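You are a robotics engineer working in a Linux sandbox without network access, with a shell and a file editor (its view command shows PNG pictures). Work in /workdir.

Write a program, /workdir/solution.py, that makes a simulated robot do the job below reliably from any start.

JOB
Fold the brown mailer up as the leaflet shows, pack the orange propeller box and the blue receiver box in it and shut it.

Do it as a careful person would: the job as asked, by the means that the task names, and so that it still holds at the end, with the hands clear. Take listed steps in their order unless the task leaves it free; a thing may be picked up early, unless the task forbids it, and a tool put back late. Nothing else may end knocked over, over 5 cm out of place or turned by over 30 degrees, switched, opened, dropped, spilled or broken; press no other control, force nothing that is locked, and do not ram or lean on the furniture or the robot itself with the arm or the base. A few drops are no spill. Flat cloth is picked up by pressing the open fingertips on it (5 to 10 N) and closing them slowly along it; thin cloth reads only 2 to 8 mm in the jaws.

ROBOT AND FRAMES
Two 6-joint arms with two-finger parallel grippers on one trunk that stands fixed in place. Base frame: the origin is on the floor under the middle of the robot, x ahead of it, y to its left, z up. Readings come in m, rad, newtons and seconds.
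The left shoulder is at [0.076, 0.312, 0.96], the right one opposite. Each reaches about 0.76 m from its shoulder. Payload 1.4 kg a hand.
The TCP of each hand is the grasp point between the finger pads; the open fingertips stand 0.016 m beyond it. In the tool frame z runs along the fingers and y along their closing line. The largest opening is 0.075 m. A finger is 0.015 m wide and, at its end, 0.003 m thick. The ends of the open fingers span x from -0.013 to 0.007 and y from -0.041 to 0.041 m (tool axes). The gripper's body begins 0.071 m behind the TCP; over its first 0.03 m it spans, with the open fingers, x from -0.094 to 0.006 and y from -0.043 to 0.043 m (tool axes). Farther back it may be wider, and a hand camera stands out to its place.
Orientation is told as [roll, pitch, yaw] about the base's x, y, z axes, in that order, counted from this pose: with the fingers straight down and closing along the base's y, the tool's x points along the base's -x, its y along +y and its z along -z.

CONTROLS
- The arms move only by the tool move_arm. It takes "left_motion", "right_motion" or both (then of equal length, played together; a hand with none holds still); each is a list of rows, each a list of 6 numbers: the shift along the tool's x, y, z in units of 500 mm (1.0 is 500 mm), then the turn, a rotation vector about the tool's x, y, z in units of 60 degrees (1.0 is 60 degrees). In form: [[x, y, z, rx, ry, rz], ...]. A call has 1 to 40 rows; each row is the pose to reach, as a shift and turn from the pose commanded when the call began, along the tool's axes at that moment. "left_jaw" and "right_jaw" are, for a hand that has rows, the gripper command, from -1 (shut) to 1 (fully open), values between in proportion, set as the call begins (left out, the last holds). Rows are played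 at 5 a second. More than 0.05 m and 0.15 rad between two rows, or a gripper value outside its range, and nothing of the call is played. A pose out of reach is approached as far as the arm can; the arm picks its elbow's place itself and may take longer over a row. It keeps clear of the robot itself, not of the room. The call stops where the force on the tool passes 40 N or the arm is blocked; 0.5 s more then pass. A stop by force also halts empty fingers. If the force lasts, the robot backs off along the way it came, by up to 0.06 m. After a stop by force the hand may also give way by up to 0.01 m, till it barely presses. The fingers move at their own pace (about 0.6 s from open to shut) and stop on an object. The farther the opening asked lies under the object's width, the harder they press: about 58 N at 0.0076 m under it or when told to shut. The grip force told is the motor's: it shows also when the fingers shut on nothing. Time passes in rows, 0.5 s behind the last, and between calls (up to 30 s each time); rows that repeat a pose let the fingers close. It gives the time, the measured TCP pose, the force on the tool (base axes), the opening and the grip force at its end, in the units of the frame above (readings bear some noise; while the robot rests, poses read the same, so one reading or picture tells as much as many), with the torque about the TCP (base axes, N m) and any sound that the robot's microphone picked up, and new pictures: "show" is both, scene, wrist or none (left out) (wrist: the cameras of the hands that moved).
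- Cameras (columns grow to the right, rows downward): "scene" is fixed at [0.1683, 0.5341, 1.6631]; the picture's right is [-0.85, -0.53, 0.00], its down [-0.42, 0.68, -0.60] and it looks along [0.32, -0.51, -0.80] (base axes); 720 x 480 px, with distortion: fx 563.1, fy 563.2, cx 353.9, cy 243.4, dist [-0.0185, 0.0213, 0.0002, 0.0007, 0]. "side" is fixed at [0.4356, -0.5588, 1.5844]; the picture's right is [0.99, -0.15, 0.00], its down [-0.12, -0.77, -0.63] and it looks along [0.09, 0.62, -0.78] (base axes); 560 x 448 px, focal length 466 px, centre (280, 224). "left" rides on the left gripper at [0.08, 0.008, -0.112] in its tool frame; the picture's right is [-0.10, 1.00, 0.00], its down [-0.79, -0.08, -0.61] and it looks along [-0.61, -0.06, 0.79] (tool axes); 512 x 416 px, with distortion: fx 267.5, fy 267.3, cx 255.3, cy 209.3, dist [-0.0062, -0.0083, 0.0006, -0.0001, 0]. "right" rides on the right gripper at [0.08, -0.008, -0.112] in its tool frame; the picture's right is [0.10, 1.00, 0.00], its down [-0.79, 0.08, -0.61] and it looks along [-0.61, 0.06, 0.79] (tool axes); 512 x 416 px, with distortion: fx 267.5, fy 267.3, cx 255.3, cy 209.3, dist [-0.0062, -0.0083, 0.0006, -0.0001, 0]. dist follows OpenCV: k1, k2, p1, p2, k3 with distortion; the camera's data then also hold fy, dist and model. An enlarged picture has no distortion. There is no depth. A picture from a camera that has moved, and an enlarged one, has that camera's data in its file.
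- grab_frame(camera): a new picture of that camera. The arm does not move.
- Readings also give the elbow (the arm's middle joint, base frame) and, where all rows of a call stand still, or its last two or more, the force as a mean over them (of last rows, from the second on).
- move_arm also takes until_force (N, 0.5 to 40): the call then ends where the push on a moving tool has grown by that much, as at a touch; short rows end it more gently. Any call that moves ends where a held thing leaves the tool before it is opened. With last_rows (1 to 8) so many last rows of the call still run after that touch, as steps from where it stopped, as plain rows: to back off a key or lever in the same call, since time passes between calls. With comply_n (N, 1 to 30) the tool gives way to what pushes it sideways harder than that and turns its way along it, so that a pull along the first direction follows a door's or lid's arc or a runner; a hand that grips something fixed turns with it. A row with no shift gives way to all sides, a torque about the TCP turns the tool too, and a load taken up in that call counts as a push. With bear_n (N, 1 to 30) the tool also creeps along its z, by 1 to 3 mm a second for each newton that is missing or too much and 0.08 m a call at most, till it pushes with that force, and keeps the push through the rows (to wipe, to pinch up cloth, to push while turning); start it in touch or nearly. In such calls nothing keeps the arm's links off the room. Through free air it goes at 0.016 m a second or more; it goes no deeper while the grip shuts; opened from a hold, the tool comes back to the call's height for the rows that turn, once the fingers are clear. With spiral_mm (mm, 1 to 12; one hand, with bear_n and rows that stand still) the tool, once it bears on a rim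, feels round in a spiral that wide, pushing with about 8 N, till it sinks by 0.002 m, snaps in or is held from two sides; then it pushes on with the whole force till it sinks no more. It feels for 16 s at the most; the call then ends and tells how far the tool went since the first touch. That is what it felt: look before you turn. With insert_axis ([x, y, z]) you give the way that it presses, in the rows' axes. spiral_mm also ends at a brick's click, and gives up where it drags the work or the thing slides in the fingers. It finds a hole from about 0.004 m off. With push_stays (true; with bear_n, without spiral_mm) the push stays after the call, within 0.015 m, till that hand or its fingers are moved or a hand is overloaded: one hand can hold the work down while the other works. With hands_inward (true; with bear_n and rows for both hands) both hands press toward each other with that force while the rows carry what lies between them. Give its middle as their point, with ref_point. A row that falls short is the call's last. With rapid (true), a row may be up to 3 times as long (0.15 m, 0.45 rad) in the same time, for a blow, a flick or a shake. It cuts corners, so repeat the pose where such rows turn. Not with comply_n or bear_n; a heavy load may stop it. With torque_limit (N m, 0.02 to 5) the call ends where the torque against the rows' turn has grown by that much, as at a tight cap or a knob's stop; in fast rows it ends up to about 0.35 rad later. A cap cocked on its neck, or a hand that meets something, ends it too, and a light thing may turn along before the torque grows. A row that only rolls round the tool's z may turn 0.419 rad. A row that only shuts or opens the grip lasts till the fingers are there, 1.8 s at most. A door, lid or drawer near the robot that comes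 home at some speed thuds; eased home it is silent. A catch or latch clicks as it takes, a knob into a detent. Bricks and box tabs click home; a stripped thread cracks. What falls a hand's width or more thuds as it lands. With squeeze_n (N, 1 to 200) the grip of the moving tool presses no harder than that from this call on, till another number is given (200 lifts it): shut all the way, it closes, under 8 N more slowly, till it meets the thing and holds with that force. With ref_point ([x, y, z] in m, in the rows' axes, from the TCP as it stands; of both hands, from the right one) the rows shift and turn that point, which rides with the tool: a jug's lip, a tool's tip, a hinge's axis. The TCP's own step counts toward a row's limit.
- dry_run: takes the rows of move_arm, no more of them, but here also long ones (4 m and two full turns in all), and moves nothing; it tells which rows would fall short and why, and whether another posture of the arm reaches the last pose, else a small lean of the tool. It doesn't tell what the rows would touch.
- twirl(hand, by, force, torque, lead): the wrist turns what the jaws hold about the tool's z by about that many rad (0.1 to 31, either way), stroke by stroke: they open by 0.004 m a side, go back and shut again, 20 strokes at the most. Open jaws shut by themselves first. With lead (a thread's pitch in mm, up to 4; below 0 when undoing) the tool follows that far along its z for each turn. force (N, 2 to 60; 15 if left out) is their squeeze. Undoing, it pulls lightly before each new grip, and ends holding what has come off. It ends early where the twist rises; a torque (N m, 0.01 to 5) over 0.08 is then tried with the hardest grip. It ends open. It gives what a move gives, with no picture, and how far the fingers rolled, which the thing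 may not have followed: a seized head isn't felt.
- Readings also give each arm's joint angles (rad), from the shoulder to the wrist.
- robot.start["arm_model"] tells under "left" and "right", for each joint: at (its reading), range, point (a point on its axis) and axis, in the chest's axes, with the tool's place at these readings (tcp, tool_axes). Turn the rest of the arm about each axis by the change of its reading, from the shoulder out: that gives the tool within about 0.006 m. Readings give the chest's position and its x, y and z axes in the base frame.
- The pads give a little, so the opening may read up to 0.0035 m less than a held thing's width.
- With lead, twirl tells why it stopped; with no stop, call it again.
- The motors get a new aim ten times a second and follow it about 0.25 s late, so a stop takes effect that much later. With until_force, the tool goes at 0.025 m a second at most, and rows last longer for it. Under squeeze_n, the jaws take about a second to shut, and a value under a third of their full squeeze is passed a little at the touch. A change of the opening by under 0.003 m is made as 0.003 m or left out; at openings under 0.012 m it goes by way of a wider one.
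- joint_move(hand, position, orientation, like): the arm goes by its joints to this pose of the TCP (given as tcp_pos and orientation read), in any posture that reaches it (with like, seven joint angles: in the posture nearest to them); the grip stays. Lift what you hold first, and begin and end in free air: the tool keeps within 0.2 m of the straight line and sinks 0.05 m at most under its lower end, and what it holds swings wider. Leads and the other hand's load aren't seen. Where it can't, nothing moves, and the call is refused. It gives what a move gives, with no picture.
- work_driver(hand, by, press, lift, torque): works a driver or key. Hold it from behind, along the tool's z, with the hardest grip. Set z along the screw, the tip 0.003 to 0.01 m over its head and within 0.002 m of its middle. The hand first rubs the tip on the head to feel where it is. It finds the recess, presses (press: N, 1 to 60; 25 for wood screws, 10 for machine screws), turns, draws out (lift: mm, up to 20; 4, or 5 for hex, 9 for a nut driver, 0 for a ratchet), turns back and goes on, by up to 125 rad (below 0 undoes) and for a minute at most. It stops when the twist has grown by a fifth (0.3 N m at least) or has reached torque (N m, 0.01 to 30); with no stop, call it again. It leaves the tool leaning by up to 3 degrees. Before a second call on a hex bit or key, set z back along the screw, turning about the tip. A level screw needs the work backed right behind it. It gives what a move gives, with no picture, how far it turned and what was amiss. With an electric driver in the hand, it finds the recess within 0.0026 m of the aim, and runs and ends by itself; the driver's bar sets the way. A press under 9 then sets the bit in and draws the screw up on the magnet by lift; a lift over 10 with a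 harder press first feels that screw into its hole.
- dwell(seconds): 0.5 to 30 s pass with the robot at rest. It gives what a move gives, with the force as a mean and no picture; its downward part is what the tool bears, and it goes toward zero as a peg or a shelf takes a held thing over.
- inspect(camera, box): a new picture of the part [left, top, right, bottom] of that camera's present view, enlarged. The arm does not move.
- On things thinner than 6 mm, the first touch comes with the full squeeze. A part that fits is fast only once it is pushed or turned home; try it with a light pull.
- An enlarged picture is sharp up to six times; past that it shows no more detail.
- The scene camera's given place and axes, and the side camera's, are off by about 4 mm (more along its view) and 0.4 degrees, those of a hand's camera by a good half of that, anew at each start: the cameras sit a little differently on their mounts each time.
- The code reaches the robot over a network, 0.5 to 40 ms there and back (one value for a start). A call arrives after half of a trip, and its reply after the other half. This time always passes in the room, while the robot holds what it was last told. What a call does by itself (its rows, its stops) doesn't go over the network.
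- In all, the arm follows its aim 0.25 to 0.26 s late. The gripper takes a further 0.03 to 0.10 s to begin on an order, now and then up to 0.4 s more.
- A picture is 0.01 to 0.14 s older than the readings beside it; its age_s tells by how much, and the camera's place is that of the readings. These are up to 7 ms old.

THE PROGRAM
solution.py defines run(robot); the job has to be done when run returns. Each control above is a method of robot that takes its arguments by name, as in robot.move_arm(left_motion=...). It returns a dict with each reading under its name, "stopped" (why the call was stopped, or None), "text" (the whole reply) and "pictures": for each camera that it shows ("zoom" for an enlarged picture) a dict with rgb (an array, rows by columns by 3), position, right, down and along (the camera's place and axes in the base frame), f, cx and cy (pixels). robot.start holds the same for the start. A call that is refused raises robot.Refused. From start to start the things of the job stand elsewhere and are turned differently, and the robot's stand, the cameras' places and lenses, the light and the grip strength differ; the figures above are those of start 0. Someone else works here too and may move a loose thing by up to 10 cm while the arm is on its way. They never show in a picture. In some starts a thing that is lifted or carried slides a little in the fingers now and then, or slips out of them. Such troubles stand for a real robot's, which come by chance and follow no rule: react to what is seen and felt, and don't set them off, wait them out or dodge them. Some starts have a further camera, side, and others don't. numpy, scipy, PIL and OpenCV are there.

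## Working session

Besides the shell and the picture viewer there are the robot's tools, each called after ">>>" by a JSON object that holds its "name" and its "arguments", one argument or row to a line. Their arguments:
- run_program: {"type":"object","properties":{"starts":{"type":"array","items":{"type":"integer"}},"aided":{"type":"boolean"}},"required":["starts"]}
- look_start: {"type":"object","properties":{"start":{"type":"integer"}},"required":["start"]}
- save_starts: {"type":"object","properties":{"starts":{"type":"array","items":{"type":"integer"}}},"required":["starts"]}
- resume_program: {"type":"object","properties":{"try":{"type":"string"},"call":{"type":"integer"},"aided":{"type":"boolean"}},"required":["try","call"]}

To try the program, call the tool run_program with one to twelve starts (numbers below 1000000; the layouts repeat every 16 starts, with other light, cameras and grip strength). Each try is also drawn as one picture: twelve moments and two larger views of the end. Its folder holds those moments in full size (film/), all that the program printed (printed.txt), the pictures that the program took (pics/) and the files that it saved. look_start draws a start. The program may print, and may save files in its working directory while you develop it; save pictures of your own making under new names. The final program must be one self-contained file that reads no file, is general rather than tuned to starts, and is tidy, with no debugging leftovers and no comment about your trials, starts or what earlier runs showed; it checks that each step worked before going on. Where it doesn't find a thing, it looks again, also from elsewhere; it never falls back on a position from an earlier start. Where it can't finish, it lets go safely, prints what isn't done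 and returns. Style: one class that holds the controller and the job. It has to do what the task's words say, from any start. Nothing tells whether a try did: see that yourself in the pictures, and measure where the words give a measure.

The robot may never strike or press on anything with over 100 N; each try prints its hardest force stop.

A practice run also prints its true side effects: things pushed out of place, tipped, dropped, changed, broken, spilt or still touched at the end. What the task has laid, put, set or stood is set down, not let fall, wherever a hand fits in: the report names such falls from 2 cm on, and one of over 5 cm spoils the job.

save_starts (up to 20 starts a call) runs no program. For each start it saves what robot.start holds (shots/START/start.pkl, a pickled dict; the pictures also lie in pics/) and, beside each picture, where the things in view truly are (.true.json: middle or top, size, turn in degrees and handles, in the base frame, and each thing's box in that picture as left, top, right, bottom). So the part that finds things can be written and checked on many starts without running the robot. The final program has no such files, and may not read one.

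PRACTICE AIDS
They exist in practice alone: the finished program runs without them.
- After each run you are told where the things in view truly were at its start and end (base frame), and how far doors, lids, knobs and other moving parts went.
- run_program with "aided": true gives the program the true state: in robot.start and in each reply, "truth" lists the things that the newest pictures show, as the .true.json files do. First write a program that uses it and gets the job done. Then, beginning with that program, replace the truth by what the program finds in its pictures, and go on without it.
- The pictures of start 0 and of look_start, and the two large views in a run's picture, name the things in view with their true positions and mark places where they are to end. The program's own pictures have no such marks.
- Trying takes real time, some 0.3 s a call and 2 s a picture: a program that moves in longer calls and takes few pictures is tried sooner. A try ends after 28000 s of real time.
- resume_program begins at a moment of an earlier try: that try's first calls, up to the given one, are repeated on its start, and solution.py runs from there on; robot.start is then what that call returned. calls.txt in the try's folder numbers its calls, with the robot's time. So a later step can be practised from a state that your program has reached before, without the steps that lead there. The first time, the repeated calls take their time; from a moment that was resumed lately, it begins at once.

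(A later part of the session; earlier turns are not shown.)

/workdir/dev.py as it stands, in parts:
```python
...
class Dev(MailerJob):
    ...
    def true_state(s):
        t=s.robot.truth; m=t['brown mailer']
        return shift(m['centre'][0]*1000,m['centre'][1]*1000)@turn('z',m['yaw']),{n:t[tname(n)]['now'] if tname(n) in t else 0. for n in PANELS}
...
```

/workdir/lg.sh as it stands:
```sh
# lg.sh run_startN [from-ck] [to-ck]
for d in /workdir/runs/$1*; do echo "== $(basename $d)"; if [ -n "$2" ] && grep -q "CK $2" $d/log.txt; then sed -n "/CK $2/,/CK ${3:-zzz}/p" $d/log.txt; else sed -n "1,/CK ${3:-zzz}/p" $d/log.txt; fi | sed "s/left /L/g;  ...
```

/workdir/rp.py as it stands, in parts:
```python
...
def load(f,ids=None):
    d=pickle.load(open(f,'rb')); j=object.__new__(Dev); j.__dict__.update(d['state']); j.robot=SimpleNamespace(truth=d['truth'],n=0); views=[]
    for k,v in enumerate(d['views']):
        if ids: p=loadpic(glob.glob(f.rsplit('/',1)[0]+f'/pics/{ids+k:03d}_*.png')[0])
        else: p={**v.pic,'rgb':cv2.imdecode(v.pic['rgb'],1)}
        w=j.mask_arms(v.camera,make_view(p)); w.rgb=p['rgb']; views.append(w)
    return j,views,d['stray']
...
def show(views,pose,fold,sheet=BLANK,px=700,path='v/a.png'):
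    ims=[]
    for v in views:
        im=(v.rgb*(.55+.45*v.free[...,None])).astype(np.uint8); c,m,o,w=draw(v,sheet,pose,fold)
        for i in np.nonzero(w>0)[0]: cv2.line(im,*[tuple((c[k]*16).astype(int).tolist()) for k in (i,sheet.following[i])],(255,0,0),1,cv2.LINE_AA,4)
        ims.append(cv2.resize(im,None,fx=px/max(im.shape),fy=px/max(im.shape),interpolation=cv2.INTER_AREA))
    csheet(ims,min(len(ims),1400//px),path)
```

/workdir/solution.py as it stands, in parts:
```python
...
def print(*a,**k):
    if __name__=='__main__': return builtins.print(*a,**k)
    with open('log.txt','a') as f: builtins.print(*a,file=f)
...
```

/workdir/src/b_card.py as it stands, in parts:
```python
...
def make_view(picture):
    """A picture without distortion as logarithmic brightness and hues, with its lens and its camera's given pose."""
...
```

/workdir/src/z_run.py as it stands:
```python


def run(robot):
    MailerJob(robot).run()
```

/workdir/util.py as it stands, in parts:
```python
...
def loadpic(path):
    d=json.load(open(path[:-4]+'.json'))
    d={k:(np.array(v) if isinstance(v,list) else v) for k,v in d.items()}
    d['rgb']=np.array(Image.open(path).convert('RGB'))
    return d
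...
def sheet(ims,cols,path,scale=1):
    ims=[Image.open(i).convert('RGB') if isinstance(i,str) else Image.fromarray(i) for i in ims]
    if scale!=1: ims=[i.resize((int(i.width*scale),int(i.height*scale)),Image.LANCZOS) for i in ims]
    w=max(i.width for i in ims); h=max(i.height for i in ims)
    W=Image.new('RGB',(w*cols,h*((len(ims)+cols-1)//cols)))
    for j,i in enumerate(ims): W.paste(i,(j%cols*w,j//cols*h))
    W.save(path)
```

>>> {"name": "run_program", "arguments": {
  "starts": [1,2,3,4],
  "aided": true
}}

```text
start 1: the program ran to its end; ended at 935 s after 569 calls; force stops 0; side effects: none; picture: runs/076_start1/film.png
truly, at the start (base frame, m): brown mailer middle [0.324, -0.042, 0.741], turned -89.0 degrees; orange propeller box middle [0.477, 0.256, 0.748], turned -166.0 degrees; brown mailer inside top [0.328, -0.042, 0.742], turned -89.0 degrees; blue receiver box middle [0.359, -0.35, 0.748], turned -15.0 degrees; brown mailer right outer wall middle [0.327, -0.157, 0.741], turned to -0.0 degrees (shut 90.0, open 0.0); brown mailer right front ear middle [0.249, -0.149, 0.741], turned to -0.0 degrees (shut 90.0, open 0.0); brown mailer right wall top middle [0.327, -0.187, 0.741], turned to -0.0 degrees (shut 90.0, open 0.0); brown mailer right inner wall middle [0.328, -0.217, 0.741], turned to -0.0 degrees (shut 90.0, open 0.0); brown mailer left front ear middle [0.244, 0.062, 0.741], turned to -0.0 degrees (shut 90.0, open 0.0); brown mailer left outer wall middle [0.321, 0.072, 0.741], turned to -0.0 degrees (shut 90.0, open 0.0); brown mailer left wall top middle [0.321, 0.103, 0.741], turned to -0.0 degrees (shut 90.0, open 0.0); brown mailer right back ear middle [0.404, -0.146, 0.741], turned to 0.0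 degrees (shut 90.0, open 0.0); brown mailer front wall middle [0.245, -0.044, 0.741], turned to 0.0 degrees (shut 90.0, open 0.0); brown mailer left inner wall middle [0.32, 0.133, 0.741], turned to -0.0 degrees (shut 90.0, open 0.0); brown mailer left back ear middle [0.399, 0.065, 0.741], turned to 0.0 degrees (shut 90.0, open 0.0); brown mailer back wall middle [0.404, -0.04, 0.741], turned to -0.0 degrees (shut 90.0, open 0.0)
truly, at the end (base frame, m): brown mailer middle [0.428, 0.0, 0.741], turned -92.0 degrees; orange propeller box middle [0.477, 0.256, 0.748], turned -166.0 degrees; brown mailer inside top [0.432, -0.001, 0.742], turned -92.0 degrees; blue receiver box middle [0.359, -0.35, 0.748], turned -15.0 degrees; brown mailer left wall top middle [0.431, 0.083, 0.798], turned to 86.3 degrees (shut 90.0, open 0.0); brown mailer right wall top middle [0.426, -0.084, 0.798], turned to 88.5 degrees (shut 90.0, open 0.0); brown mailer left front ear middle [0.402, 0.084, 0.768], turned to 89.4 degrees (shut 90.0, open 0.0); brown mailer right front ear middle [0.397, -0.083, 0.768], turned to 89.4 degrees (shut 90.0, open 0.0); brown mailer right lid wing middle [0.494, -0.101, 0.846], turned to 0.1 degrees (shut 90.0, open 0.0); brown mailer left outer wall middle [0.431, 0.086, 0.77], turned to 89.5 degrees (shut 90.0, open 0.0); brown mailer right outer wall middle [0.426, -0.086, 0.77], turned to 89.5 degrees (shut 90.0, open 0.0); brown mailer left inner wall middle [0.431, 0.08, 0.771], turned to 92.9 degrees (shut 90.0, open 0.0); brown mailer left lid wing middle [0.5, 0.096, 0.846], turned to 0.1 degrees (shut 90.0, open 0.0); brown mailer right inner wall middle [0.426, -0.081, 0.77], turned to 90.7 degrees (shut 90.0, open 0.0); brown mailer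 left back ear middle [0.46, 0.082, 0.768], turned to 89.4 degrees (shut 90.0, open 0.0); brown mailer front wall middle [0.377, 0.001, 0.769], turned to 89.3 degrees (shut 90.0, open 0.0)
truly, parts that move: brown mailer right outer wall turns from 90 (shut) to 0 (open) degrees: -0 at the start, -0.3 to 92.5 on the way, 89.5 at the end; brown mailer right front ear turns from 90 (shut) to 0 (open) degrees: -0 at the start, -22.8 to 148.4 on the way, 89.4 at the end; brown mailer right wall top turns from 90 (shut) to 0 (open) degrees: -0 at the start, -2.3 to 103.5 on the way, 88.5 at the end; brown mailer right inner wall turns from 90 (shut) to 0 (open) degrees: -0 at the start, -0.2 to 107.5 on the way, 90.7 at the end; brown mailer left front ear turns from 90 (shut) to 0 (open) degrees: -0 at the start, -22.8 to 146.4 on the way, 89.4 at the end; brown mailer left outer wall turns from 90 (shut) to 0 (open) degrees: -0 at the start, -0.3 to 92.2 on the way, 89.5 at the end; brown mailer left wall top turns from 90 (shut) to 0 (open) degrees: -0 at the start, -0 to 93 on the way, 86.3 at the end; brown mailer right back ear turns from 90 (shut) to 0 (open) degrees: 0 at the start, -17.4 to 146.4 on the way, 89.4 at the end
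UNFINISHED pack the orange box is not packed

start 2: the program ran to its end; ended at 1210 s after 700 calls; force stops 0; side effects: none; picture: runs/076_start2/film.png
truly, at the start (base frame, m): brown mailer middle [0.392, -0.06, 0.741], turned -84.0 degrees; orange propeller box middle [0.579, 0.179, 0.748], turned 143.0 degrees; brown mailer inside top [0.396, -0.06, 0.742], turned -84.0 degrees; blue receiver box middle [0.53, -0.328, 0.748], turned -76.0 degrees; arm middle [0.406, 0.555, 0.763], turned -140.0 degrees; gold thumb nut middle [0.459, 0.546, 0.768], turned -90.0 degrees; top deck middle [0.459, 0.6, 0.766], turned -90.0 degrees; carbon bottom plate middle [0.459, 0.6, 0.754], turned -90.0 degrees; scrap tray middle [0.469, 0.345, 0.755], turned -90.0 degrees; arm middle [0.512, 0.555, 0.763], turned -40.0 degrees; arm middle [0.406, 0.645, 0.763], turned 140.0 degrees; gold thumb nut middle [0.459, 0.654, 0.768], turned -90.0 degrees; quadcopter motor middle [0.334, -0.57, 0.754], turned 30.0 degrees; quadcopter motor middle [0.334, -0.635, 0.754], turned -50.0 degrees; yellow flight battery middle [0.409, -0.565, 0.75], turned -78.0 degrees; arm middle [0.512, 0.645, 0.763], turned 40.0 degrees
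truly, at the end (base frame, m): brown mailer middle [0.392, -0.18, 0.741], turned -170.0 degrees; orange propeller box middle [0.405, -0.202, 0.75], turned 10.0 degrees; blue receiver box middle [0.391, -0.161, 0.75], turned -169.0 degrees; brown mailer right lid wing middle [0.321, -0.227, 0.851], turned to 89.3 degrees (shut 90.0, open 0.0); brown mailer tuck flap middle [0.399, -0.217, 0.91], turned to 66.2 degrees (shut 90.0, open 0.0); brown mailer lid middle [0.402, -0.234, 0.848], turned to -4.9 degrees (shut 90.0, open 0.0); brown mailer right wall top middle [0.31, -0.194, 0.798], turned to 87.8 degrees (shut 90.0, open 0.0); brown mailer right outer wall middle [0.307, -0.194, 0.77], turned to 89.5 degrees (shut 90.0, open 0.0); brown mailer right inner wall middle [0.312, -0.193, 0.77], turned to 91.5 degrees (shut 90.0, open 0.0); brown mailer back wall middle [0.401, -0.23, 0.77], turned to 89.8 degrees (shut 90.0, open 0.0); brown mailer right front ear middle [0.305, -0.166, 0.768], turned to 89.4 degrees (shut 90.0, open 0.0); brown mailer left lid wing middle [0.476, -0.2, 0.851], turned to 86.2 degrees (shut 90.0, open 0.0); scrap tray middle [0.469, 0.345, 0.755], turned -90.0 degrees; brown mailer front wall middle [0.383, -0.129, 0.769], turned to 89.8 degrees (shut 90.0, open 0.0); brown mailer left wall top middle [0.475, -0.165, 0.798], turned to 86.6 degrees (shut 90.0, open 0.0); arm middle [0.406, 0.555, 0.763], turned -140.0 degrees
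truly, parts that move: brown mailer right inner wall turns from 90 (shut) to 0 (open) degrees: -0 at the start, -0.4 to 109 on the way, 91.5 at the end; brown mailer right front ear turns from 90 (shut) to 0 (open) degrees: -0 at the start, -12 to 148.4 on the way, 89.4 at the end; brown mailer right wall top turns from 90 (shut) to 0 (open) degrees: -0 at the start, -1.7 to 103.7 on the way, 87.8 at the end; brown mailer right outer wall turns from 90 (shut) to 0 (open) degrees: -0 at the start, -0.2 to 93.4 on the way, 89.5 at the end; brown mailer left inner wall turns from 90 (shut) to 0 (open) degrees: -0 at the start, -0 to 109 on the way, 92.6 at the end; brown mailer right back ear turns from 90 (shut) to 0 (open) degrees: 0 at the start, -20.9 to 147 on the way, 89.4 at the end; brown mailer left wall top turns from 90 (shut) to 0 (open) degrees: -0 at the start, -0.1 to 93.3 on the way, 86.6 at the end; brown mailer left back ear turns from 90 (shut) to 0 (open) degrees: 0 at the start, -20.9 to 140 on the way, 89.4 at the end
OK

start 3: the program ran to its end; ended at 996 s after 610 calls; force stops 0; side effects: none; picture: runs/076_start3/film.png
truly, at the start (base frame, m): brown mailer middle [0.299, 0.006, 0.741], turned -110.0 degrees; orange propeller box middle [0.519, 0.227, 0.748], turned 118.0 degrees; brown mailer inside top [0.302, 0.005, 0.742], turned -110.0 degrees; blue receiver box middle [0.321, -0.282, 0.748], turned 29.0 degrees; scrap tray middle [0.369, 0.495, 0.755], turned -90.0 degrees; gold thumb nut middle [0.359, 0.696, 0.768], turned -90.0 degrees; arm middle [0.305, 0.705, 0.763], turned -140.0 degrees; brown mailer right back ear middle [0.336, -0.119, 0.741], turned to 0.0 degrees (shut 90.0, open 0.0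); brown mailer right outer wall middle [0.26, -0.102, 0.741], turned to -0.0 degrees (shut 90.0, open 0.0); brown mailer right wall top middle [0.25, -0.131, 0.741], turned to -0.0 degrees (shut 90.0, open 0.0); arm middle [0.412, 0.705, 0.763], turned -40.0 degrees; brown mailer right inner wall middle [0.24, -0.159, 0.741], turned to -0.0 degrees (shut 90.0, open 0.0); brown mailer right lid wing middle [0.415, -0.14, 0.741], turned to 0.0 degrees (shut 90.0, open 0.0); brown mailer back wall middle [0.374, -0.021, 0.741], turned to -0.0 degrees (shut 90.0, open 0.0); top deck middle [0.359, 0.75, 0.766], turned -90.0 degrees; brown mailer right front ear middle [0.19, -0.067, 0.741], turned to -0.0 degrees (shut 90.0, open 0.0)
truly, at the end (base frame, m): brown mailer middle [0.429, 0.046, 0.741], turned -91.0 degrees; orange propeller box middle [0.499, 0.315, 0.748], turned 118.0 degrees; brown mailer inside top [0.433, 0.046, 0.742], turned -91.0 degrees; blue receiver box middle [0.321, -0.282, 0.748], turned 29.0 degrees; brown mailer left wall top middle [0.43, 0.129, 0.798], turned to 91.7 degrees (shut 90.0, open 0.0); brown mailer right wall top middle [0.428, -0.038, 0.798], turned to 88.4 degrees (shut 90.0, open 0.0); brown mailer left front ear middle [0.401, 0.13, 0.768], turned to 89.4 degrees (shut 90.0, open 0.0); brown mailer right front ear middle [0.399, -0.037, 0.768], turned to 89.4 degrees (shut 90.0, open 0.0); brown mailer left lid wing middle [0.499, 0.143, 0.846], turned to 0.3 degrees (shut 90.0, open 0.0); brown mailer right lid wing middle [0.497, -0.054, 0.846], turned to 0.3 degrees (shut 90.0, open 0.0); brown mailer left outer wall middle [0.43, 0.132, 0.77], turned to 89.5 degrees (shut 90.0, open 0.0); brown mailer right outer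 wall middle [0.428, -0.04, 0.77], turned to 89.5 degrees (shut 90.0, open 0.0); brown mailer left inner wall middle [0.43, 0.127, 0.77], turned to 87.5 degrees (shut 90.0, open 0.0); brown mailer right inner wall middle [0.428, -0.035, 0.77], turned to 90.9 degrees (shut 90.0, open 0.0); brown mailer left back ear middle [0.459, 0.129, 0.768], turned to 89.4 degrees (shut 90.0, open 0.0); brown mailer right back ear middle [0.457, -0.038, 0.768], turned to 89.4 degrees (shut 90.0, open 0.0)
truly, parts that move: brown mailer right back ear turns from 90 (shut) to 0 (open) degrees: 0 at the start, -18 to 138.9 on the way, 89.4 at the end; brown mailer right outer wall turns from 90 (shut) to 0 (open) degrees: -0 at the start, -0.7 to 90.9 on the way, 89.5 at the end; brown mailer right wall top turns from 90 (shut) to 0 (open) degrees: -0 at the start, -2.6 to 103.3 on the way, 88.4 at the end; brown mailer right inner wall turns from 90 (shut) to 0 (open) degrees: -0 at the start, -0 to 103.7 on the way, 90.9 at the end; brown mailer right lid wing turns from 90 (shut) to 0 (open) degrees: 0 at the start, 0 to 0.4 on the way, 0.3 at the end; brown mailer back wall turns from 90 (shut) to 0 (open) degrees: -0 at the start, -0.1 to 148.6 on the way, 89.2 at the end; brown mailer right front ear turns from 90 (shut) to 0 (open) degrees: -0 at the start, -11.6 to 148.9 on the way, 89.4 at the end; brown mailer left inner wall turns from 90 (shut) to 0 (open) degrees: -0 at the start, -0.6 to 106.7 on the way, 87.5 at the end
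UNFINISHED pack the orange box is not packed

start 4: the program ran to its end; ended at 1162 s after 683 calls; force stops 0; side effects: none; picture: runs/076_start4/film.png
truly, at the start (base frame, m): brown mailer middle [0.464, -0.021, 0.741], turned -173.0 degrees; orange propeller box middle [0.525, 0.203, 0.748], turned 83.0 degrees; brown mailer inside top [0.465, -0.025, 0.742], turned -173.0 degrees; blue receiver box middle [0.522, -0.341, 0.748], turned 143.0 degrees; quadcopter motor middle [0.334, -0.52, 0.754], turned 30.0 degrees; quadcopter motor middle [0.334, -0.585, 0.754], turned -50.0 degrees; yellow flight battery middle [0.409, -0.515, 0.75], turned -78.0 degrees; orange propeller middle [0.489, -0.515, 0.768], turned -95.0 degrees; arm middle [0.406, 0.605, 0.763], turned -140.0 degrees; blue propeller middle [0.544, -0.515, 0.768], turned -92.0 degrees; scrap tray middle [0.469, 0.395, 0.755], turned -90.0 degrees; long peg board middle [0.544, -0.515, 0.755], turned -90.0 degrees; gold thumb nut middle [0.459, 0.596, 0.768], turned -90.0 degrees; white aerial middle [0.599, -0.515, 0.79], turned -90.0 degrees; quadcopter frame middle [0.469, -0.756, 0.76], turned -90.0 degrees; top deck middle [0.459, 0.65, 0.766], turned -90.0 degrees
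truly, at the end (base frame, m): brown mailer middle [0.431, -0.046, 0.741], turned -88.0 degrees; orange propeller box middle [0.459, -0.024, 0.75], turned -88.0 degrees; brown mailer inside top [0.435, -0.046, 0.742], turned -88.0 degrees; blue receiver box middle [0.414, -0.047, 0.75], turned 89.0 degrees; brown mailer left lid wing middle [0.425, 0.032, 0.809], turned to 88.1 degrees (shut 90.0, open 0.0); brown mailer right lid wing middle [0.429, -0.125, 0.809], turned to 88.1 degrees (shut 90.0, open 0.0); brown mailer left wall top middle [0.429, 0.038, 0.798], turned to 90.1 degrees (shut 90.0, open 0.0); brown mailer right wall top middle [0.434, -0.13, 0.798], turned to 89.1 degrees (shut 90.0, open 0.0); brown mailer right front ear middle [0.406, -0.131, 0.767], turned to 89.5 degrees (shut 90.0, open 0.0); brown mailer left outer wall middle [0.429, 0.04, 0.77], turned to 89.5 degrees (shut 90.0, open 0.0); brown mailer left inner wall middle [0.429, 0.035, 0.77], turned to 89.1 degrees (shut 90.0, open 0.0); brown mailer right outer wall middle [0.434, -0.132, 0.77], turned to 89.5 degrees (shut 90.0, open 0.0); brown mailer right inner wall middle [0.434, -0.127, 0.77], turned to 90.2 degrees (shut 90.0, open 0.0); brown mailer tuck flap middle [0.374, -0.048, 0.849], turned to 46.2 degrees (shut 90.0, open 0.0); brown mailer lid middle [0.44, -0.046, 0.826], turned to 54.5 degrees (shut 90.0, open 0.0); brown mailer front wall middle [0.381, -0.048, 0.769], turned to 90.9 degrees (shut 90.0, open 0.0)
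truly, parts that move: brown mailer right lid wing turns from 90 (shut) to 0 (open) degrees: 0 at the start, 0 to 145.2 on the way, 88.1 at the end; brown mailer tuck flap turns from 90 (shut) to 0 (open) degrees: -0 at the start, -0 to 95.7 on the way, 46.2 at the end; brown mailer right back ear turns from 90 (shut) to 0 (open) degrees: 0 at the start, -18.4 to 144.4 on the way, 89.4 at the end; brown mailer lid turns from 90 (shut) to 0 (open) degrees: -0 at the start, -59.4 to 90.1 on the way, 54.5 at the end; brown mailer right inner wall turns from 90 (shut) to 0 (open) degrees: -0 at the start, -0.1 to 103.1 on the way, 90.2 at the end; brown mailer front wall turns from 90 (shut) to 0 (open) degrees: 0 at the start, 0 to 145.4 on the way, 90.9 at the end; brown mailer left front ear turns from 90 (shut) to 0 (open) degrees: -0 at the start, -16.4 to 146.3 on the way, 89.4 at the end; brown mailer left outer wall turns from 90 (shut) to 0 (open) degrees: -0 at the start, -0.2 to 93 on the way, 89.5 at the end
UNFINISHED shut the lid is not shut
```

```bash
cd /workdir; sh lg.sh 076_start1 roll_sides; sh lg.sh 076_start3 roll_sides
```

```text
== 076_start1
CK roll_sides 499 t 844.7
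503 packed orange 0,0,0
508 box orange 0.50 0.50 [4.  2.2] -1
511 box orange 0.74 0.28 [2. 3.] 0
514 packed orange 0,0
519 box orange 0.50 0.49 [4.  2.2] -1
522 box orange 0.75 0.29 [1.8 3.4] 0
525 packed orange 0,0
530 box orange 0.50 0.49 [3.9 2.2] -1
533 box orange 0.75 0.27 [3.2 2.3] 1
536 packed orange 0,0
541 box orange 0.51 0.50 [3.9 1.9] -1
544 box orange 0.74 0.23 [3.1 2.5] 1
547 packed orange 0,0
552 box orange 0.50 0.50 [4.1 2.3] -1
555 box orange 0.74 0.30 [2.2 3.2] 0
558 packed orange 0,0
563 box orange 0.51 0.48 [4. 2.] -1
566 box orange 0.74 0.29 [1.5 3.3] 0
569 packed orange 0,0
UNFINISHED the orange box is not packed
{front: 89, back: 89, lid: -19, tuck: 3, Lfront ear: 89, Lback ear: 89, Louter: 90, Ltop: 86, Linner: 93, Rfront ear: 89, Rback ear: 89, Router: 90, R
== 076_start3
CK roll_sides 527 t 893.7
532 packed orange 0,0,0,1
537 box orange 0.53 0.41 [ 0.1 -4.1] 1
540 box orange 0.77 0.27 [ 1.  -3.4] 1
545 packed orange 0,0,0,0
550 box orange 0.50 0.42 [ 0.1 -4.2] 1
553 box orange 0.76 0.24 [ 0.1 -3.8] 2
558 packed orange 0,0,0,0
563 box orange 0.52 0.42 [ 0.2 -4.2] 1
566 box orange 0.77 0.24 [ 0.5 -4.1] 2
571 packed orange 0,0,0,1
576 box orange 0.53 0.41 [ 0.2 -4.2] 1
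579 box orange 0.76 0.25 [ 0.5 -4.3] 2
584 packed orange 0,0,0,0
589 box orange 0.51 0.41 [ 0.2 -4.2] 0
592 box orange 0.78 0.26 [ 0.4 -2.4] 2
597 packed orange 0,0,2,0
602 box orange 0.54 0.42 [ 0.1 -4.1] 1
605 box orange 0.76 0.27 [ 0.5 -3.3] 2
610 packed orange 0,0,1,1
UNFINISHED the orange box is not packed
{front: 89, back: 89, lid: -19, tuck: 10, Lfront ear: 89, Lback ear: 89, Louter: 90, Ltop: 92, Linner: 88, Rfront ear: 89, Rback ear: 89, Router: 90, 
```

```bash
cd /workdir && sh lg.sh 076_start2 roll_sides; sh lg.sh 076_start4 roll_sides
```

```text
== 076_start2
CK roll_sides 501 t 866.6
510 look eici 0.48 [ 1.  -2.3] 0 
510 packed orange 6,0,1,0
515 box orange 0.49 0.39 [-2.8  2.7] 0
518 box orange 0.77 0.29 [-0.7  0.3] 0
522 look eic 0.39 [ 0.7 -2.5] -1 
522 packed orange 19,0,1
527 box orange 0.48 0.41 [-2.5  1.9] 0
530 box orange 0.78 0.30 [-0.8  0.1] 0
534 gripped orange l -266,127,4 e 1,-1,0 F 0,1,0 w 36 box -3,1,-5 tilt 0
536 over orange l -1,8,78 e -1,-1,0 F 2,1,0 w 36 box 0,2,-7 tilt 0
538 down orange l 1,9,6 e 1,0,2 F 0,0,0 w 36 box 0,3,-7 tilt 0
543 pushed l -1,11,9 e -1,0,1 F -1,-2,0 w 0
548 packed orange 129,115,1
552 packed blue 0,0,0
562 box blue 0.60 0.51 [-3.6  0.1] -1
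565 box blue 0.64 0.38 [-2.4 -5.5] 0
569 gripped blue r 307,-15,5 e 1,0,1 F 1,1,2 w 64 box 4,3,-6 tilt 0
571 over blue r 1,-15,77 e 1,0,0 F 1,-1,0 w 64 box -3,1,-4 tilt 0
573 down blue r 0,-14,5 e 0,1,1 F 1,0,4 w 64 box -3,1,-5 tilt 0
579 packed blue 40,75,9
CK pack 579 t 982.5
605 borne l -17,52,187 e 1,11,13 F 0,2,6 w 1 | -5,37 | 2,16,0,0
613 wing off | 90,-5,37 | 1,2,1,0
635 borne r 18,53,184 e 0,12,11 F 1,-1,4 w 1 | -10,42 | 0,10,0,0
643 wing off | 86,-10,42 | 0,2,0,0
646 bent r 18,61,161 e 0,2,6 F 0,0,2 w 1 | -12,94 | -1,4,0,8
659 bow2 r 1,39,161 e 1,1,1 F 0,1,3 w 52 | 6,101 | 0,2,0,0
663 stop l -13,57,14 e -1,0,-2 F 0,3,0 w 0 r 1,38,161 e 1,1,1 F 0,1,2 w 52 | 6,101 | 0,2,0,0
665 64 r 1,33,154 e 1,-1,1 F 0,1,3 w 52 | 11,111 | 0,2,0,0
667 52 r 1,16,142 e 2,-2,0 F 0,1,2 w 52 | 24,117 | 0,2,0,0
669 40 r 0,3,126 e 1,-3,-2 F 0,0,2 w 52 | 32,120 | 0,2,0,0
671 30 r -1,-4,114 e 0,-2,-1 F 0,0,2 w 52 | 35,120 | 0,2,0,0
673 24 r 0,-7,106 e 0,-1,0 F 0,0,1 w 52 | 31,112 | 0,2,0,0
675 23 r -1,-7,105 e 0,0,0 F 0,0,2 w 52 | 30,113 | 0,2,0,0
677 14 r -1,-6,96 e -1,7,5 F 2,-1,2 w 52 | 32,115 | 0,2,0,0
679 5 r -2,-6,86 e -3,15,10 F 1,-1,4 w 52 | 37,119 | 0,2,0,0
FAR 680 R[23.3  4.3 11.5] [ 1. -1.  6.]
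681 5 r -2,-4,84 e -4,23,12 F 1,1,6 w 53 | 34,123 | 0,2,0,0
FAR 682 R[24.6  2.5  7.6] [ 1. -1.  6.]
FAR 683 R[25.8  3.3  7.5] [ 3. -1.  8.]
684 open r -3,-10,80 e -3,26,8 F 1,3,8 w 75 | 31,95 | -1,1,-1,0
FAR 685 R[30.9  5.4  9.9] [ 1. -2. 10.]
686 pressed r -5,-7,70 e -5,31,10 F 2,1,10 w 75 | 33,104 | -1,1,-1,0
690 off r 2,-36,108 e 2,2,-2 F 1,1,0 w 75 | 8,71 | 5,-36,-3,0
695 look eici 0.04 [-22.8 -66.9] 85 {lid: 93}
699 look eici 0.40 [ 2.2 -0.7] 0 {lid: 102, tuck: 11}
CK shut 699 t 1192.8
{front: 90, back: 90, lid: -5, tuck: 66, Lfront ear: 89, Lback ear: 89, Louter: 90, Ltop: 87, Linner: 93, Lwing: 86, Rfront ear: 89, Rback ear: 89, Ro
== 076_start4
CK roll_sides 494 t 849.0
499 look eici 0.47 [-3.9 -3. ] 0 
499 packed orange 0,0,0,0
504 box orange 0.57 0.44 [-3.1  6.4] 1
507 box orange 0.74 0.33 [-3.3  5.1] 0
511 gripped orange l -268,51,4 e -1,0,0 F -1,-1,0 w 37 box 4,-2,-6 tilt 0
514 over orange l 1,9,79 e 1,0,2 F -1,-2,0 w 37 box -8,2,-2 tilt 1
FAR 515 L[-3.3  0.3 20.3] [-4.  2. 29.]
516 down orange l 0,6,25 e 0,-3,20 F -2,-4,29 w 37 box -11,3,-10 tilt 30
521 pushed l 0,10,10 e 0,-1,2 F -1,-3,0 w 0
527 look eici 0.45 [-4.7 -3.1] 0 
531 look eici 0.50 [-4.8 -3.5] 1 
531 packed orange 92,125,60,90
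536 look eici 0.46 [-4.3 -3. ] 0 
536 packed blue 0,0,0,0
541 box blue 0.37 0.50 [-3.  4.] 0
544 box blue 0.64 0.43 [-2.2  3.8] 1
548 gripped blue r 282,-4,5 e 1,1,1 F -1,0,2 w 64 box -4,4,-3 tilt 0
550 over blue r 0,-16,78 e 0,-1,1 F 2,0,0 w 64 box -3,-4,-3 tilt 0
552 down blue r 1,-16,7 e 1,-1,2 F 0,0,4 w 64 box -3,-4,-3 tilt 0
559 look eici 0.47 [-4.3 -2.9] 0 
559 packed blue 40,72,91,86
CK pack 559 t 952.5
571 look eici 0.46 [-4.8 -2.2] -1 
585 borne l -17,52,187 e 1,11,13 F -1,0,5 w 1 | -4,37 | 6,16,1,0
588 look ici 0.46 [-4.3 -2.3] -1 
593 wing off | 86,-4,37 | 5,2,1,0
601 look eici 0.45 [-4.9 -1.8] 0 
614 borne r 19,53,186 e 1,12,11 F 2,-1,5 w 1 | -8,41 | 4,9,0,0
617 look eci 0.49 [-4.3 -2.5] 0 
622 wing off | 88,-9,41 | 4,2,0,0
625 bent r 18,62,164 e 0,3,9 F 0,-1,2 w 1 | -12,95 | 2,4,0,10
634 look eici 0.47 [-4.3 -1.6] 0 
638 bow2 r 0,36,162 e 0,-2,1 F 0,1,3 w 52 | 18,80 | 4,3,0,0
642 stop l -12,57,16 e 0,0,0 F 1,3,-1 w 0 r 1,36,162 e 1,-2,1 F 1,-1,3 w 52 | 18,80 | 4,3,0,0
644 64 r 2,29,155 e 2,-4,1 F 0,-1,5 w 52 | 23,91 | 4,3,0,0
646 52 r 3,10,140 e 4,-11,-2 F 1,-3,4 w 52 | 38,94 | 4,3,0,0
648 40 r 4,-3,122 e 7,-16,-7 F 1,-2,3 w 52 | 53,94 | 5,7,2,0
FAR 649 R[-18.6  -9.8  -6.3] [-3. -3.  4.]
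650 30 r 4,-10,108 e 10,-19,-6 F 3,-3,4 w 52 | 61,94 | 5,7,2,0
FAR 652 R[-20.3 -12.   -8. ] [-4. -2.  2.]
653 24 r 3,-12,98 e 12,-20,-8 F 2,-4,2 w 52 | 67,94 | 5,9,2,0
FAR 655 R[-21.4 -13.6  -8.9] [-6. -4.  2.]
656 23 r 3,-11,95 e 13,-22,-9 F 4,-6,2 w 52 | 69,94 | 4,9,2,0
FAR 658 R[-22.3 -14.3 -10. ] [-4. -3.  3.]
659 14 r 2,-15,81 e 14,-22,-10 F 3,-4,3 w 52 | 77,87 | 4,10,2,0
FAR 661 R[-22.9 -14.9  -9.2] [-5. -2.  4.]
662 5 r 1,-17,67 e 15,-23,-9 F 2,-5,4 w 52 | 84,80 | 3,11,2,0
FAR 664 R[-22.1 -14.7  -5.5] [-6. -3.  2.]
665 5 r 0,-15,67 e 14,-22,-6 F 3,-6,2 w 52 | 83,79 | 3,11,2,0
669 open r -1,-31,74 e -1,5,1 F 1,2,0 w 75 | 75,55 | 4,7,1,0
674 pressed r -1,-33,61 e -1,5,7 F 1,-2,9 w 75 | 87,48 | 4,7,1,0
678 off r 2,-38,104 e 2,0,-1 F 1,0,-1 w 75 | 57,46 | 4,5,1,0
683 look eici 0.53 [-4.1 -2.3] 0 
UNFINISHED the lid is not shut
{front: 91, back: 91, lid: 54, tuck: 46, Lfront ear: 89, Lback ear: 89, Louter: 90, Ltop: 90, Linner: 89, Lwing: 88, Rfront ear: 90, Rback ear: 89, Ro
```

```bash
cd /workdir && cat sh.py; ls runs/076_start4/pics | sed -n '1,400p' | tr '\n' ' ' | tail -c 2600; grep -n "" runs/076_start4/calls.txt | sed -n '508,520p' | cut -c1-200
```

```text
import sys
from util import *
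d=sorted(glob.glob('runs/*'))[-1] if sys.argv[1]=='-' else glob.glob(f'runs/{sys.argv[1]}*')[0]
fs=sorted(glob.glob(d+'/pics/*'+(sys.argv[5] if len(sys.argv)>5 else '')+'*.png')); sel=[fs[i] for i in eval(sys.argv[2])] if sys.argv[2][0]=='[' else eval('fs['+sys.argv[2]+']'); print([os.path.basename(f) for f in sel])
px=int(sys.argv[4]) if len(sys.argv)>4 else 400
ims=[Image.open(f).convert('RGB') for f in sel]; ims=[np.array(i.resize((px,int(px*i.height/i.width)),Image.LANCZOS)) for i in ims]
sheet(ims,int(sys.argv[3]),'v/a.png')
ft.png 323_zoom.json 323_zoom.png 324_zoom.json 324_zoom.png 342_zoom.json 342_zoom.png 346_right.json 346_right.png 347_zoom.json 347_zoom.png 348_zoom.json 348_zoom.png 357_left.json 357_left.png 358_zoom.json 358_zoom.png 359_zoom.json 359_zoom.png 364_zoom.json 364_zoom.png 366_left.json 366_left.png 367_zoom.json 367_zoom.png 368_zoom.json 368_zoom.png 374_zoom.json 374_zoom.png 376_left.json 376_left.png 377_zoom.json 377_zoom.png 378_zoom.json 378_zoom.png 390_right.json 390_right.png 391_zoom.json 391_zoom.png 392_zoom.json 392_zoom.png 397_zoom.json 397_zoom.png 399_right.json 399_right.png 400_zoom.json 400_zoom.png 401_zoom.json 401_zoom.png 407_zoom.json 407_zoom.png 409_right.json 409_right.png 410_zoom.json 410_zoom.png 411_zoom.json 411_zoom.png 418_zoom.json 418_zoom.png 420_zoom.json 420_zoom.png 423_zoom.json 423_zoom.png 425_right.json 425_right.png 426_zoom.json 426_zoom.png 427_zoom.json 427_zoom.png 434_left.json 434_left.png 435_zoom.json 435_zoom.png 436_zoom.json 436_zoom.png 444_zoom.json 444_zoom.png 447_zoom.json 447_zoom.png 450_zoom.json 450_zoom.png 452_left.json 452_left.png 453_zoom.json 453_zoom.png 454_zoom.json 454_zoom.png 461_zoom.json 461_zoom.png 464_left.json 464_left.png 465_zoom.json 465_zoom.png 466_zoom.json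 466_zoom.png 473_zoom.json 473_zoom.png 475_left.json 475_left.png 476_zoom.json 476_zoom.png 477_zoom.json 477_zoom.png 488_zoom.json 488_zoom.png 491_zoom.json 491_zoom.png 493_zoom.json 493_zoom.png 495_zoom.json 495_zoom.png 498_zoom.json 498_zoom.png 500_left.json 500_left.png 501_zoom.json 501_zoom.png 502_zoom.json 502_zoom.png 514_right.json 514_right.png 515_zoom.json 515_zoom.png 516_zoom.json 516_zoom.png 527_zoom.json 527_zoom.png 530_zoom.json 530_zoom.png 532_zoom.json 532_zoom.png 535_zoom.json 535_zoom.png 537_right.json 537_right.png 538_zoom.json 538_zoom.png 539_zoom.json 539_zoom.png 541_left.json 541_left.png 542_right.json 542_right.png 543_zoom.json 543_zoom.png 544_zoom.json 544_zoom.png 546_scene.json 546_scene.png 547_right.json 547_right.png 548_left.json 548_left.png 549_side.json 549_side.png 552_left.json 552_left.png 556_zoom.json 556_zoom.png 559_zoom.json 559_zoom.png 561_zoom.json 561_zoom.png 566_zoom.json 566_zoom.png 569_left.json 569_left.png 570_right.json 570_right.png 571_zoom.json 571_zoom.png 572_zoom.json 572_zoom.png 573_left.json 573_left.png 575_right.json 575_right.png 576_zoom.json 576_zoom.png 577_zoom.json 577_zoom.png 579_left.json 579_left.png 580_right.json 580_right.png 581_zoom.json 581_zoom.png 582_zoom.json 582_zoom.png 584_scene.json 584_scene.png 508:508 872.9 s move_arm
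509:509 874.6 s move_arm
510:510 878.1 s move_arm
511:511 878.1 s inspect
512:512 886.7 s move_arm
513:513 889.6 s move_arm
514:514 889.6 s inspect
515:515 892.6 s move_arm
516:516 892.6 s inspect
517:517 894.1 s move_arm
518:518 895.4 s move_arm
519:519 896.5 s move_arm
520:520 900.1 s move_arm
```

```bash
cd /workdir && cat > pics.py <<'E'
import sys
from util import *
d=glob.glob(f'runs/{sys.argv[1]}*')[0]
sel=[glob.glob(f'{d}/pics/{int(n):03d}_*.png')[0] for n in sys.argv[4:]]
px=int(sys.argv[3])
ims=[Image.open(f).convert('RGB') for f in sel]; ims=[np.array(i.resize((px,int(px*i.height/i.width)),Image.LANCZOS)) for i in ims]
sheet(ims,int(sys.argv[2]),'v/a.png')
E
python pics.py 076_start4 3 480 552 556 559 561 566 569
```

```text
(no output)
```

View /workdir/v/a.png

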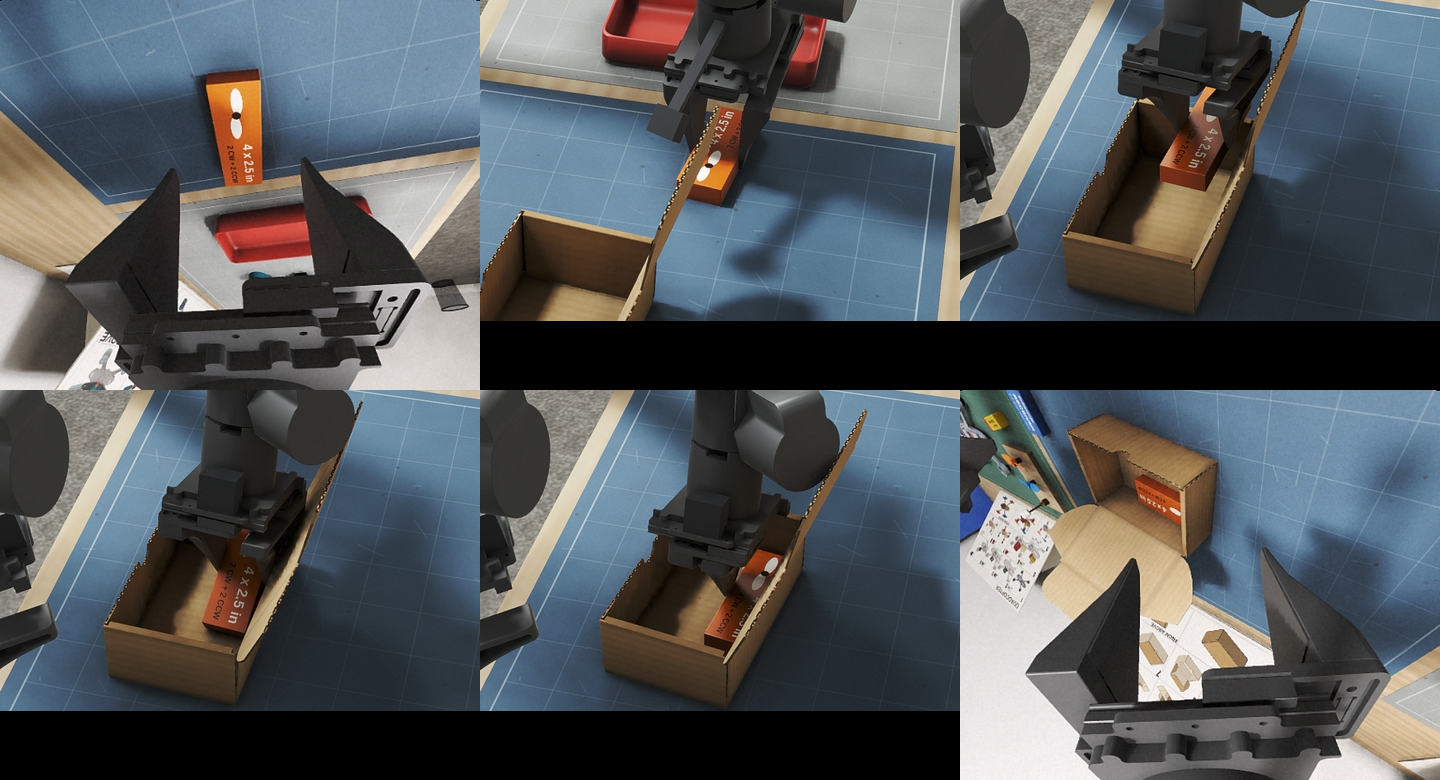

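```bash
cd /workdir && cat > t.py <<'E'
import pickle,glob,sys
import numpy as np
exec(open('solution.py').read().split('# ---- development')[0])
np.set_printoptions(precision=1,suppress=True)
for f in sorted(glob.glob('runs/076_start4/look_*.pkl')):
    n=int(f.split('_')[-1][:-4])
    if 490<n<540:
        d=pickle.load(open(f,'rb')); t=d['truth']; m=t['brown mailer']; o=t['orange propeller box']
        print(n,m['centre'],m['yaw'],o['centre'],o['yaw'],o.get('tilt'),d['state']['mailer'][:2,3])
E
python t.py; ls runs/076_start4/pics | grep -c true; cat runs/076_start4/pics/559_zoom.json | head -c 600; sed -n 1,30p rp.py
```

```text
494 [0.43, -0.053, 0.741] -92.0 [0.503, 0.225, 0.748] 82.0 0 [426.4 -47.6]
499 [0.424, -0.035, 0.741] -96.0 [0.503, 0.225, 0.748] 82.0 0 [428.  -49.2]
527 [0.421, -0.064, 0.741] -99.0 [0.454, -0.048, 0.75] -99.0 0 [421.4 -30.8]
531 [0.421, -0.064, 0.741] -99.0 [0.454, -0.048, 0.75] -99.0 0 [421.4 -30.8]
536 [0.421, -0.064, 0.741] -99.0 [0.454, -0.048, 0.75] -99.0 0 [418.3 -58.7]
0
{"position": [0.6201, -0.8163, 1.511], "right": [0.973, 0.2306, 0.0], "down": [0.1545, -0.6517, -0.7426], "along": [-0.1713, 0.7226, -0.6698], "f": 2019.9, "cx": 384.1, "cy": 256.5, "age_s": 0.029}exec(open('off.py').read())
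from util import loadpic,sheet as csheet
import time,json
def looks(run): return sorted(glob.glob(f'runs/{run}*/look_*.pkl'),key=lambda f:(f.split('/')[1],int(f.split('_')[-1][:-4])))
def load(f,ids=None):
    d=pickle.load(open(f,'rb')); j=object.__new__(Dev); j.__dict__.update(d['state']); j.robot=SimpleNamespace(truth=d['truth'],n=0); views=[]
    for k,v in enumerate(d['views']):
        if ids: p=loadpic(glob.glob(f.rsplit('/',1)[0]+f'/pics/{ids+k:03d}_*.png')[0])
        else: p={**v.pic,'rgb':cv2.imdecode(v.pic['rgb'],1)}
        w=j.mask_arms(v.camera,make_view(p)); w.rgb=p['rgb']; views.append(w)
    return j,views,d['stray']
def errs(j,pose,fold,lim=3.5):
    M,f=j.true_state(); D=inv(M)@pose
    return D[:2,3],round(heading(D[:,0])),{n.replace('left ','L').replace('right ','R'):(round(fold[n]),round(f[n])) for n in f if abs(fold[n]-f[n])>lim}
def show(views,pose,fold,sheet=BLANK,px=700,path='v/a.png'):
    ims=[]
    for v in views:
        im=(v.rgb*(.55+.45*v.free[...,None])).astype(np.uint8); c,m,o,w=draw(v,sheet,pose,fold)
        for i in np.nonzero(w>0)[0]: cv2.line(im,*[tuple((c[k]*16).astype(int).tolist()) for k in (i,sheet.following[i])],(255,0,0),1,cv2.LINE_AA,4)
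        ims.append(cv2.resize(im,None,fx=px/max(im.shape),fy=px/max(im.shape),interpolation=cv2.INTER_AREA))
    csheet(ims,min(len(ims),1400//px),path)
```

```bash
cd /workdir && cat > t.py <<'E'
exec(open('rp.py').read())
j,views,_=load('runs/076_start4/look_499.pkl')
M,f=j.true_state()
vs=[]
for n in (543,546,549,556,559,561):
    p=loadpic(glob.glob(f'runs/076_start4/pics/{n:03d}_*.png')[0]); v=make_view(p); v.rgb=p['rgb']; vs.append(v)
show(vs,M,f,px=466)
E
python t.py
```

```text
(no output)
```

View /workdir/v/a.png

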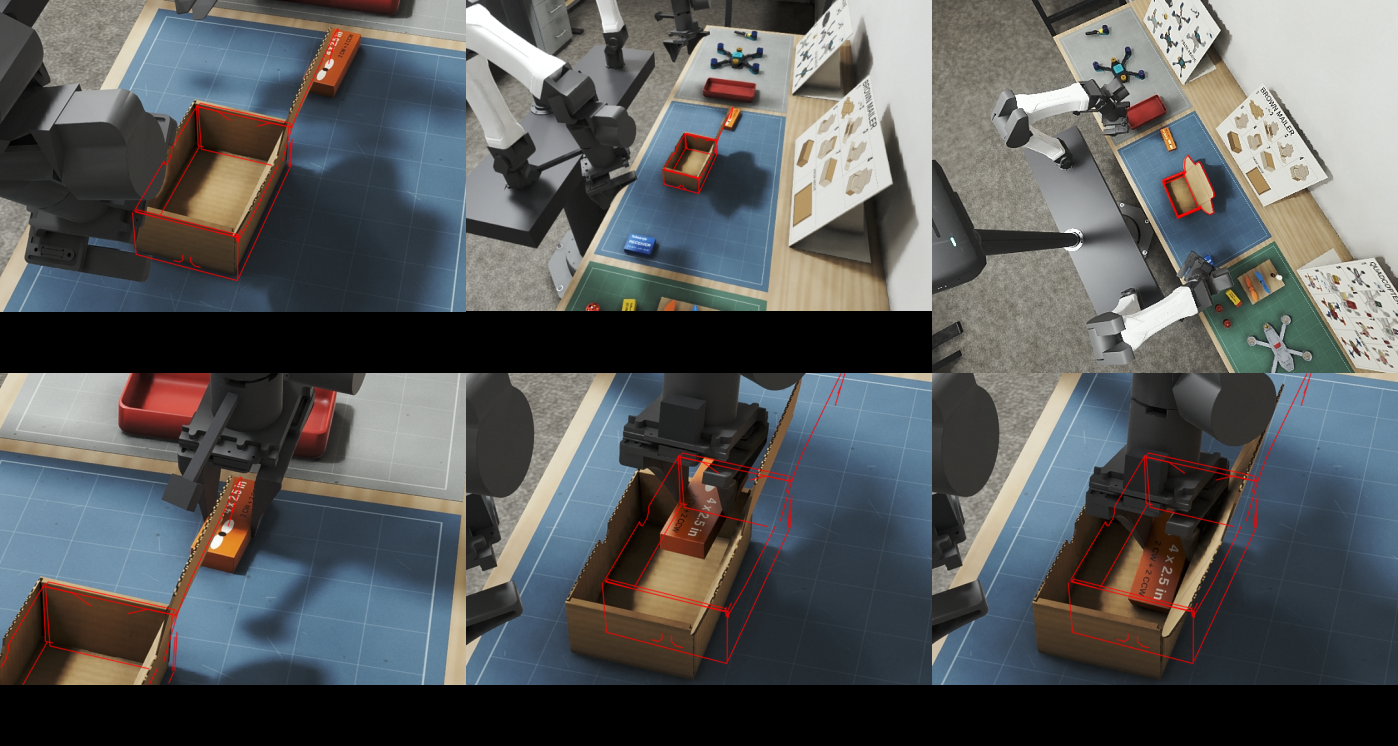

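```bash
cd /workdir && cat off.py; sed -n '496,516p' runs/076_start4/calls.txt | tr '\n' ';'
```

```text
import glob,pickle,sys
exec(''.join(open(f).read() for f in sorted(glob.glob('/workdir/src/*.py')) if not f.endswith('z_run.py'))+"\nCK=''\n"+open('/workdir/dev.py').read())
class Stub:
    Refused=Exception
    def __init__(s,i): s.start=pickle.load(open(f'/workdir/shots/{i}/start.pkl','rb'))
def drawj(j,clouds,ang,c=(0,0,100),half=240,px=400):
    T=pframes(ang); out=[]
    for V in (np.array([[1,0,0],[0,1,0]]),np.array([[1,0,0],[0,0,1]]),np.array([[0,1,0],[0,0,1]])):
        im=np.full((px,px,3),255,np.uint8); f=lambda P:(((P-c)@V.T)*[1,-1]*px/2/half+px/2).astype(np.int32)
        for P,col in zip(clouds,((0,0,255),(255,0,0),(0,160,0))):
            for u in f(apply(inv(j.mailer),P)): cv2.circle(im,tuple(map(int,u)),0,col,-1)
        for n in PANELS: cv2.polylines(im,[f(apply(T[n],PANELS[n][3]))],True,(0,90,150),1,cv2.LINE_AA)
        out.append(im)
    return np.hstack(out)
def report(j,tag,ang,**hands):
    P={h:cloud(j,h,T,w) for h,(T,w) in hands.items()}
    print(tag,*[f"{h[0]}: slack {j.joints_for(h,hands[h][0])[1]:.2f} shelf {shelfgap(P[h]):.0f} z {P[h][len(_F)*2:,2].min():.0f} {cardgap(j,P[h],ang)}" for h in P],*(['gap',round(cKDTree(P['left']).query(P['right'])[0].min())] if len(P)>1 else []))
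    return list(P.values())
class Off(Dev):
    """ideal robot, no physics"""
    def play(s,paths,jaws=None,**o):
        n=max(map(len,paths.values())); w={h:(jaws or {}).get(h,s.opening(h)) for h in SIDE}; lo=dict(gap=999,shelf=999,slack=9); s.robot.n+=1
        for i in sorted({*range(0,n,2),n-1}):
            T={h:paths[h][min(i,len(paths[h])-1)] if h in paths else s.aim[h] for h in SIDE}
            P={h:cloud(s,h,T[h],w[h]) for h in SIDE}
            lo['gap']=min(lo['gap'],cKDTree(P['left']).query(P['right'][::2],distance_upper_bound=40)[0].min())
            for h in paths: lo['shelf']=min(lo['shelf'],shelfgap(P[h])); lo['slack']=min(lo['slack'],s.joints_for(h,T[h])[1])
        if lo['gap']<14 or lo['shelf']<6 or lo['slack']<.04:
            import traceback; print('WARN',[f'{f.name}:{f.lineno}' for f in traceback.extract_stack()[-5:-1]],list(paths),{k:round(float(v),2) for k,v in lo.items()})
        for h in paths: s.aim[h]=paths[h][-1]; s.reply[h+'_grip_width']=w[h]/1000
        return True
    def tip(s,h): return s.aim[h] if hasattr(s,'aim') else MailerJob.tip(s,h)
    def press(s,*a,**k): return True
    def say(s,*a,**k): pass
    def cheat(s,*a,**k): pass
    def resync(s,h): pass
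    def check(s,n): pass
def offjob(run=None,ck=None,i=2):
    st=Stub(i); st.dwell=lambda **k:None; j=Off(Proxy(st)); j.reply=dict(j.reply)
    if run:
        d=pickle.load(open(glob.glob(f'/workdir/runs/{run}*/ck_{ck}.pkl')[0],'rb')); j.reply={}; restore(j,d)
    return j
496 856.8 s grab_frame;497 856.8 s grab_frame;498 856.8 s inspect;499 856.9 s inspect;500 862.2 s move_arm;501 862.2 s grab_frame;502 862.2 s grab_frame;503 862.2 s grab_frame;504 862.3 s grab_frame;505 864.1 s move_arm;506 871.1 s move_arm;507 871.1 s grab_frame;508 872.9 s move_arm;509 874.6 s move_arm;510 878.1 s move_arm;511 878.1 s inspect;512 886.7 s move_arm;513 889.6 s move_arm;514 889.6 s inspect;515 892.6 s move_arm;516 892.6 s inspect;
```

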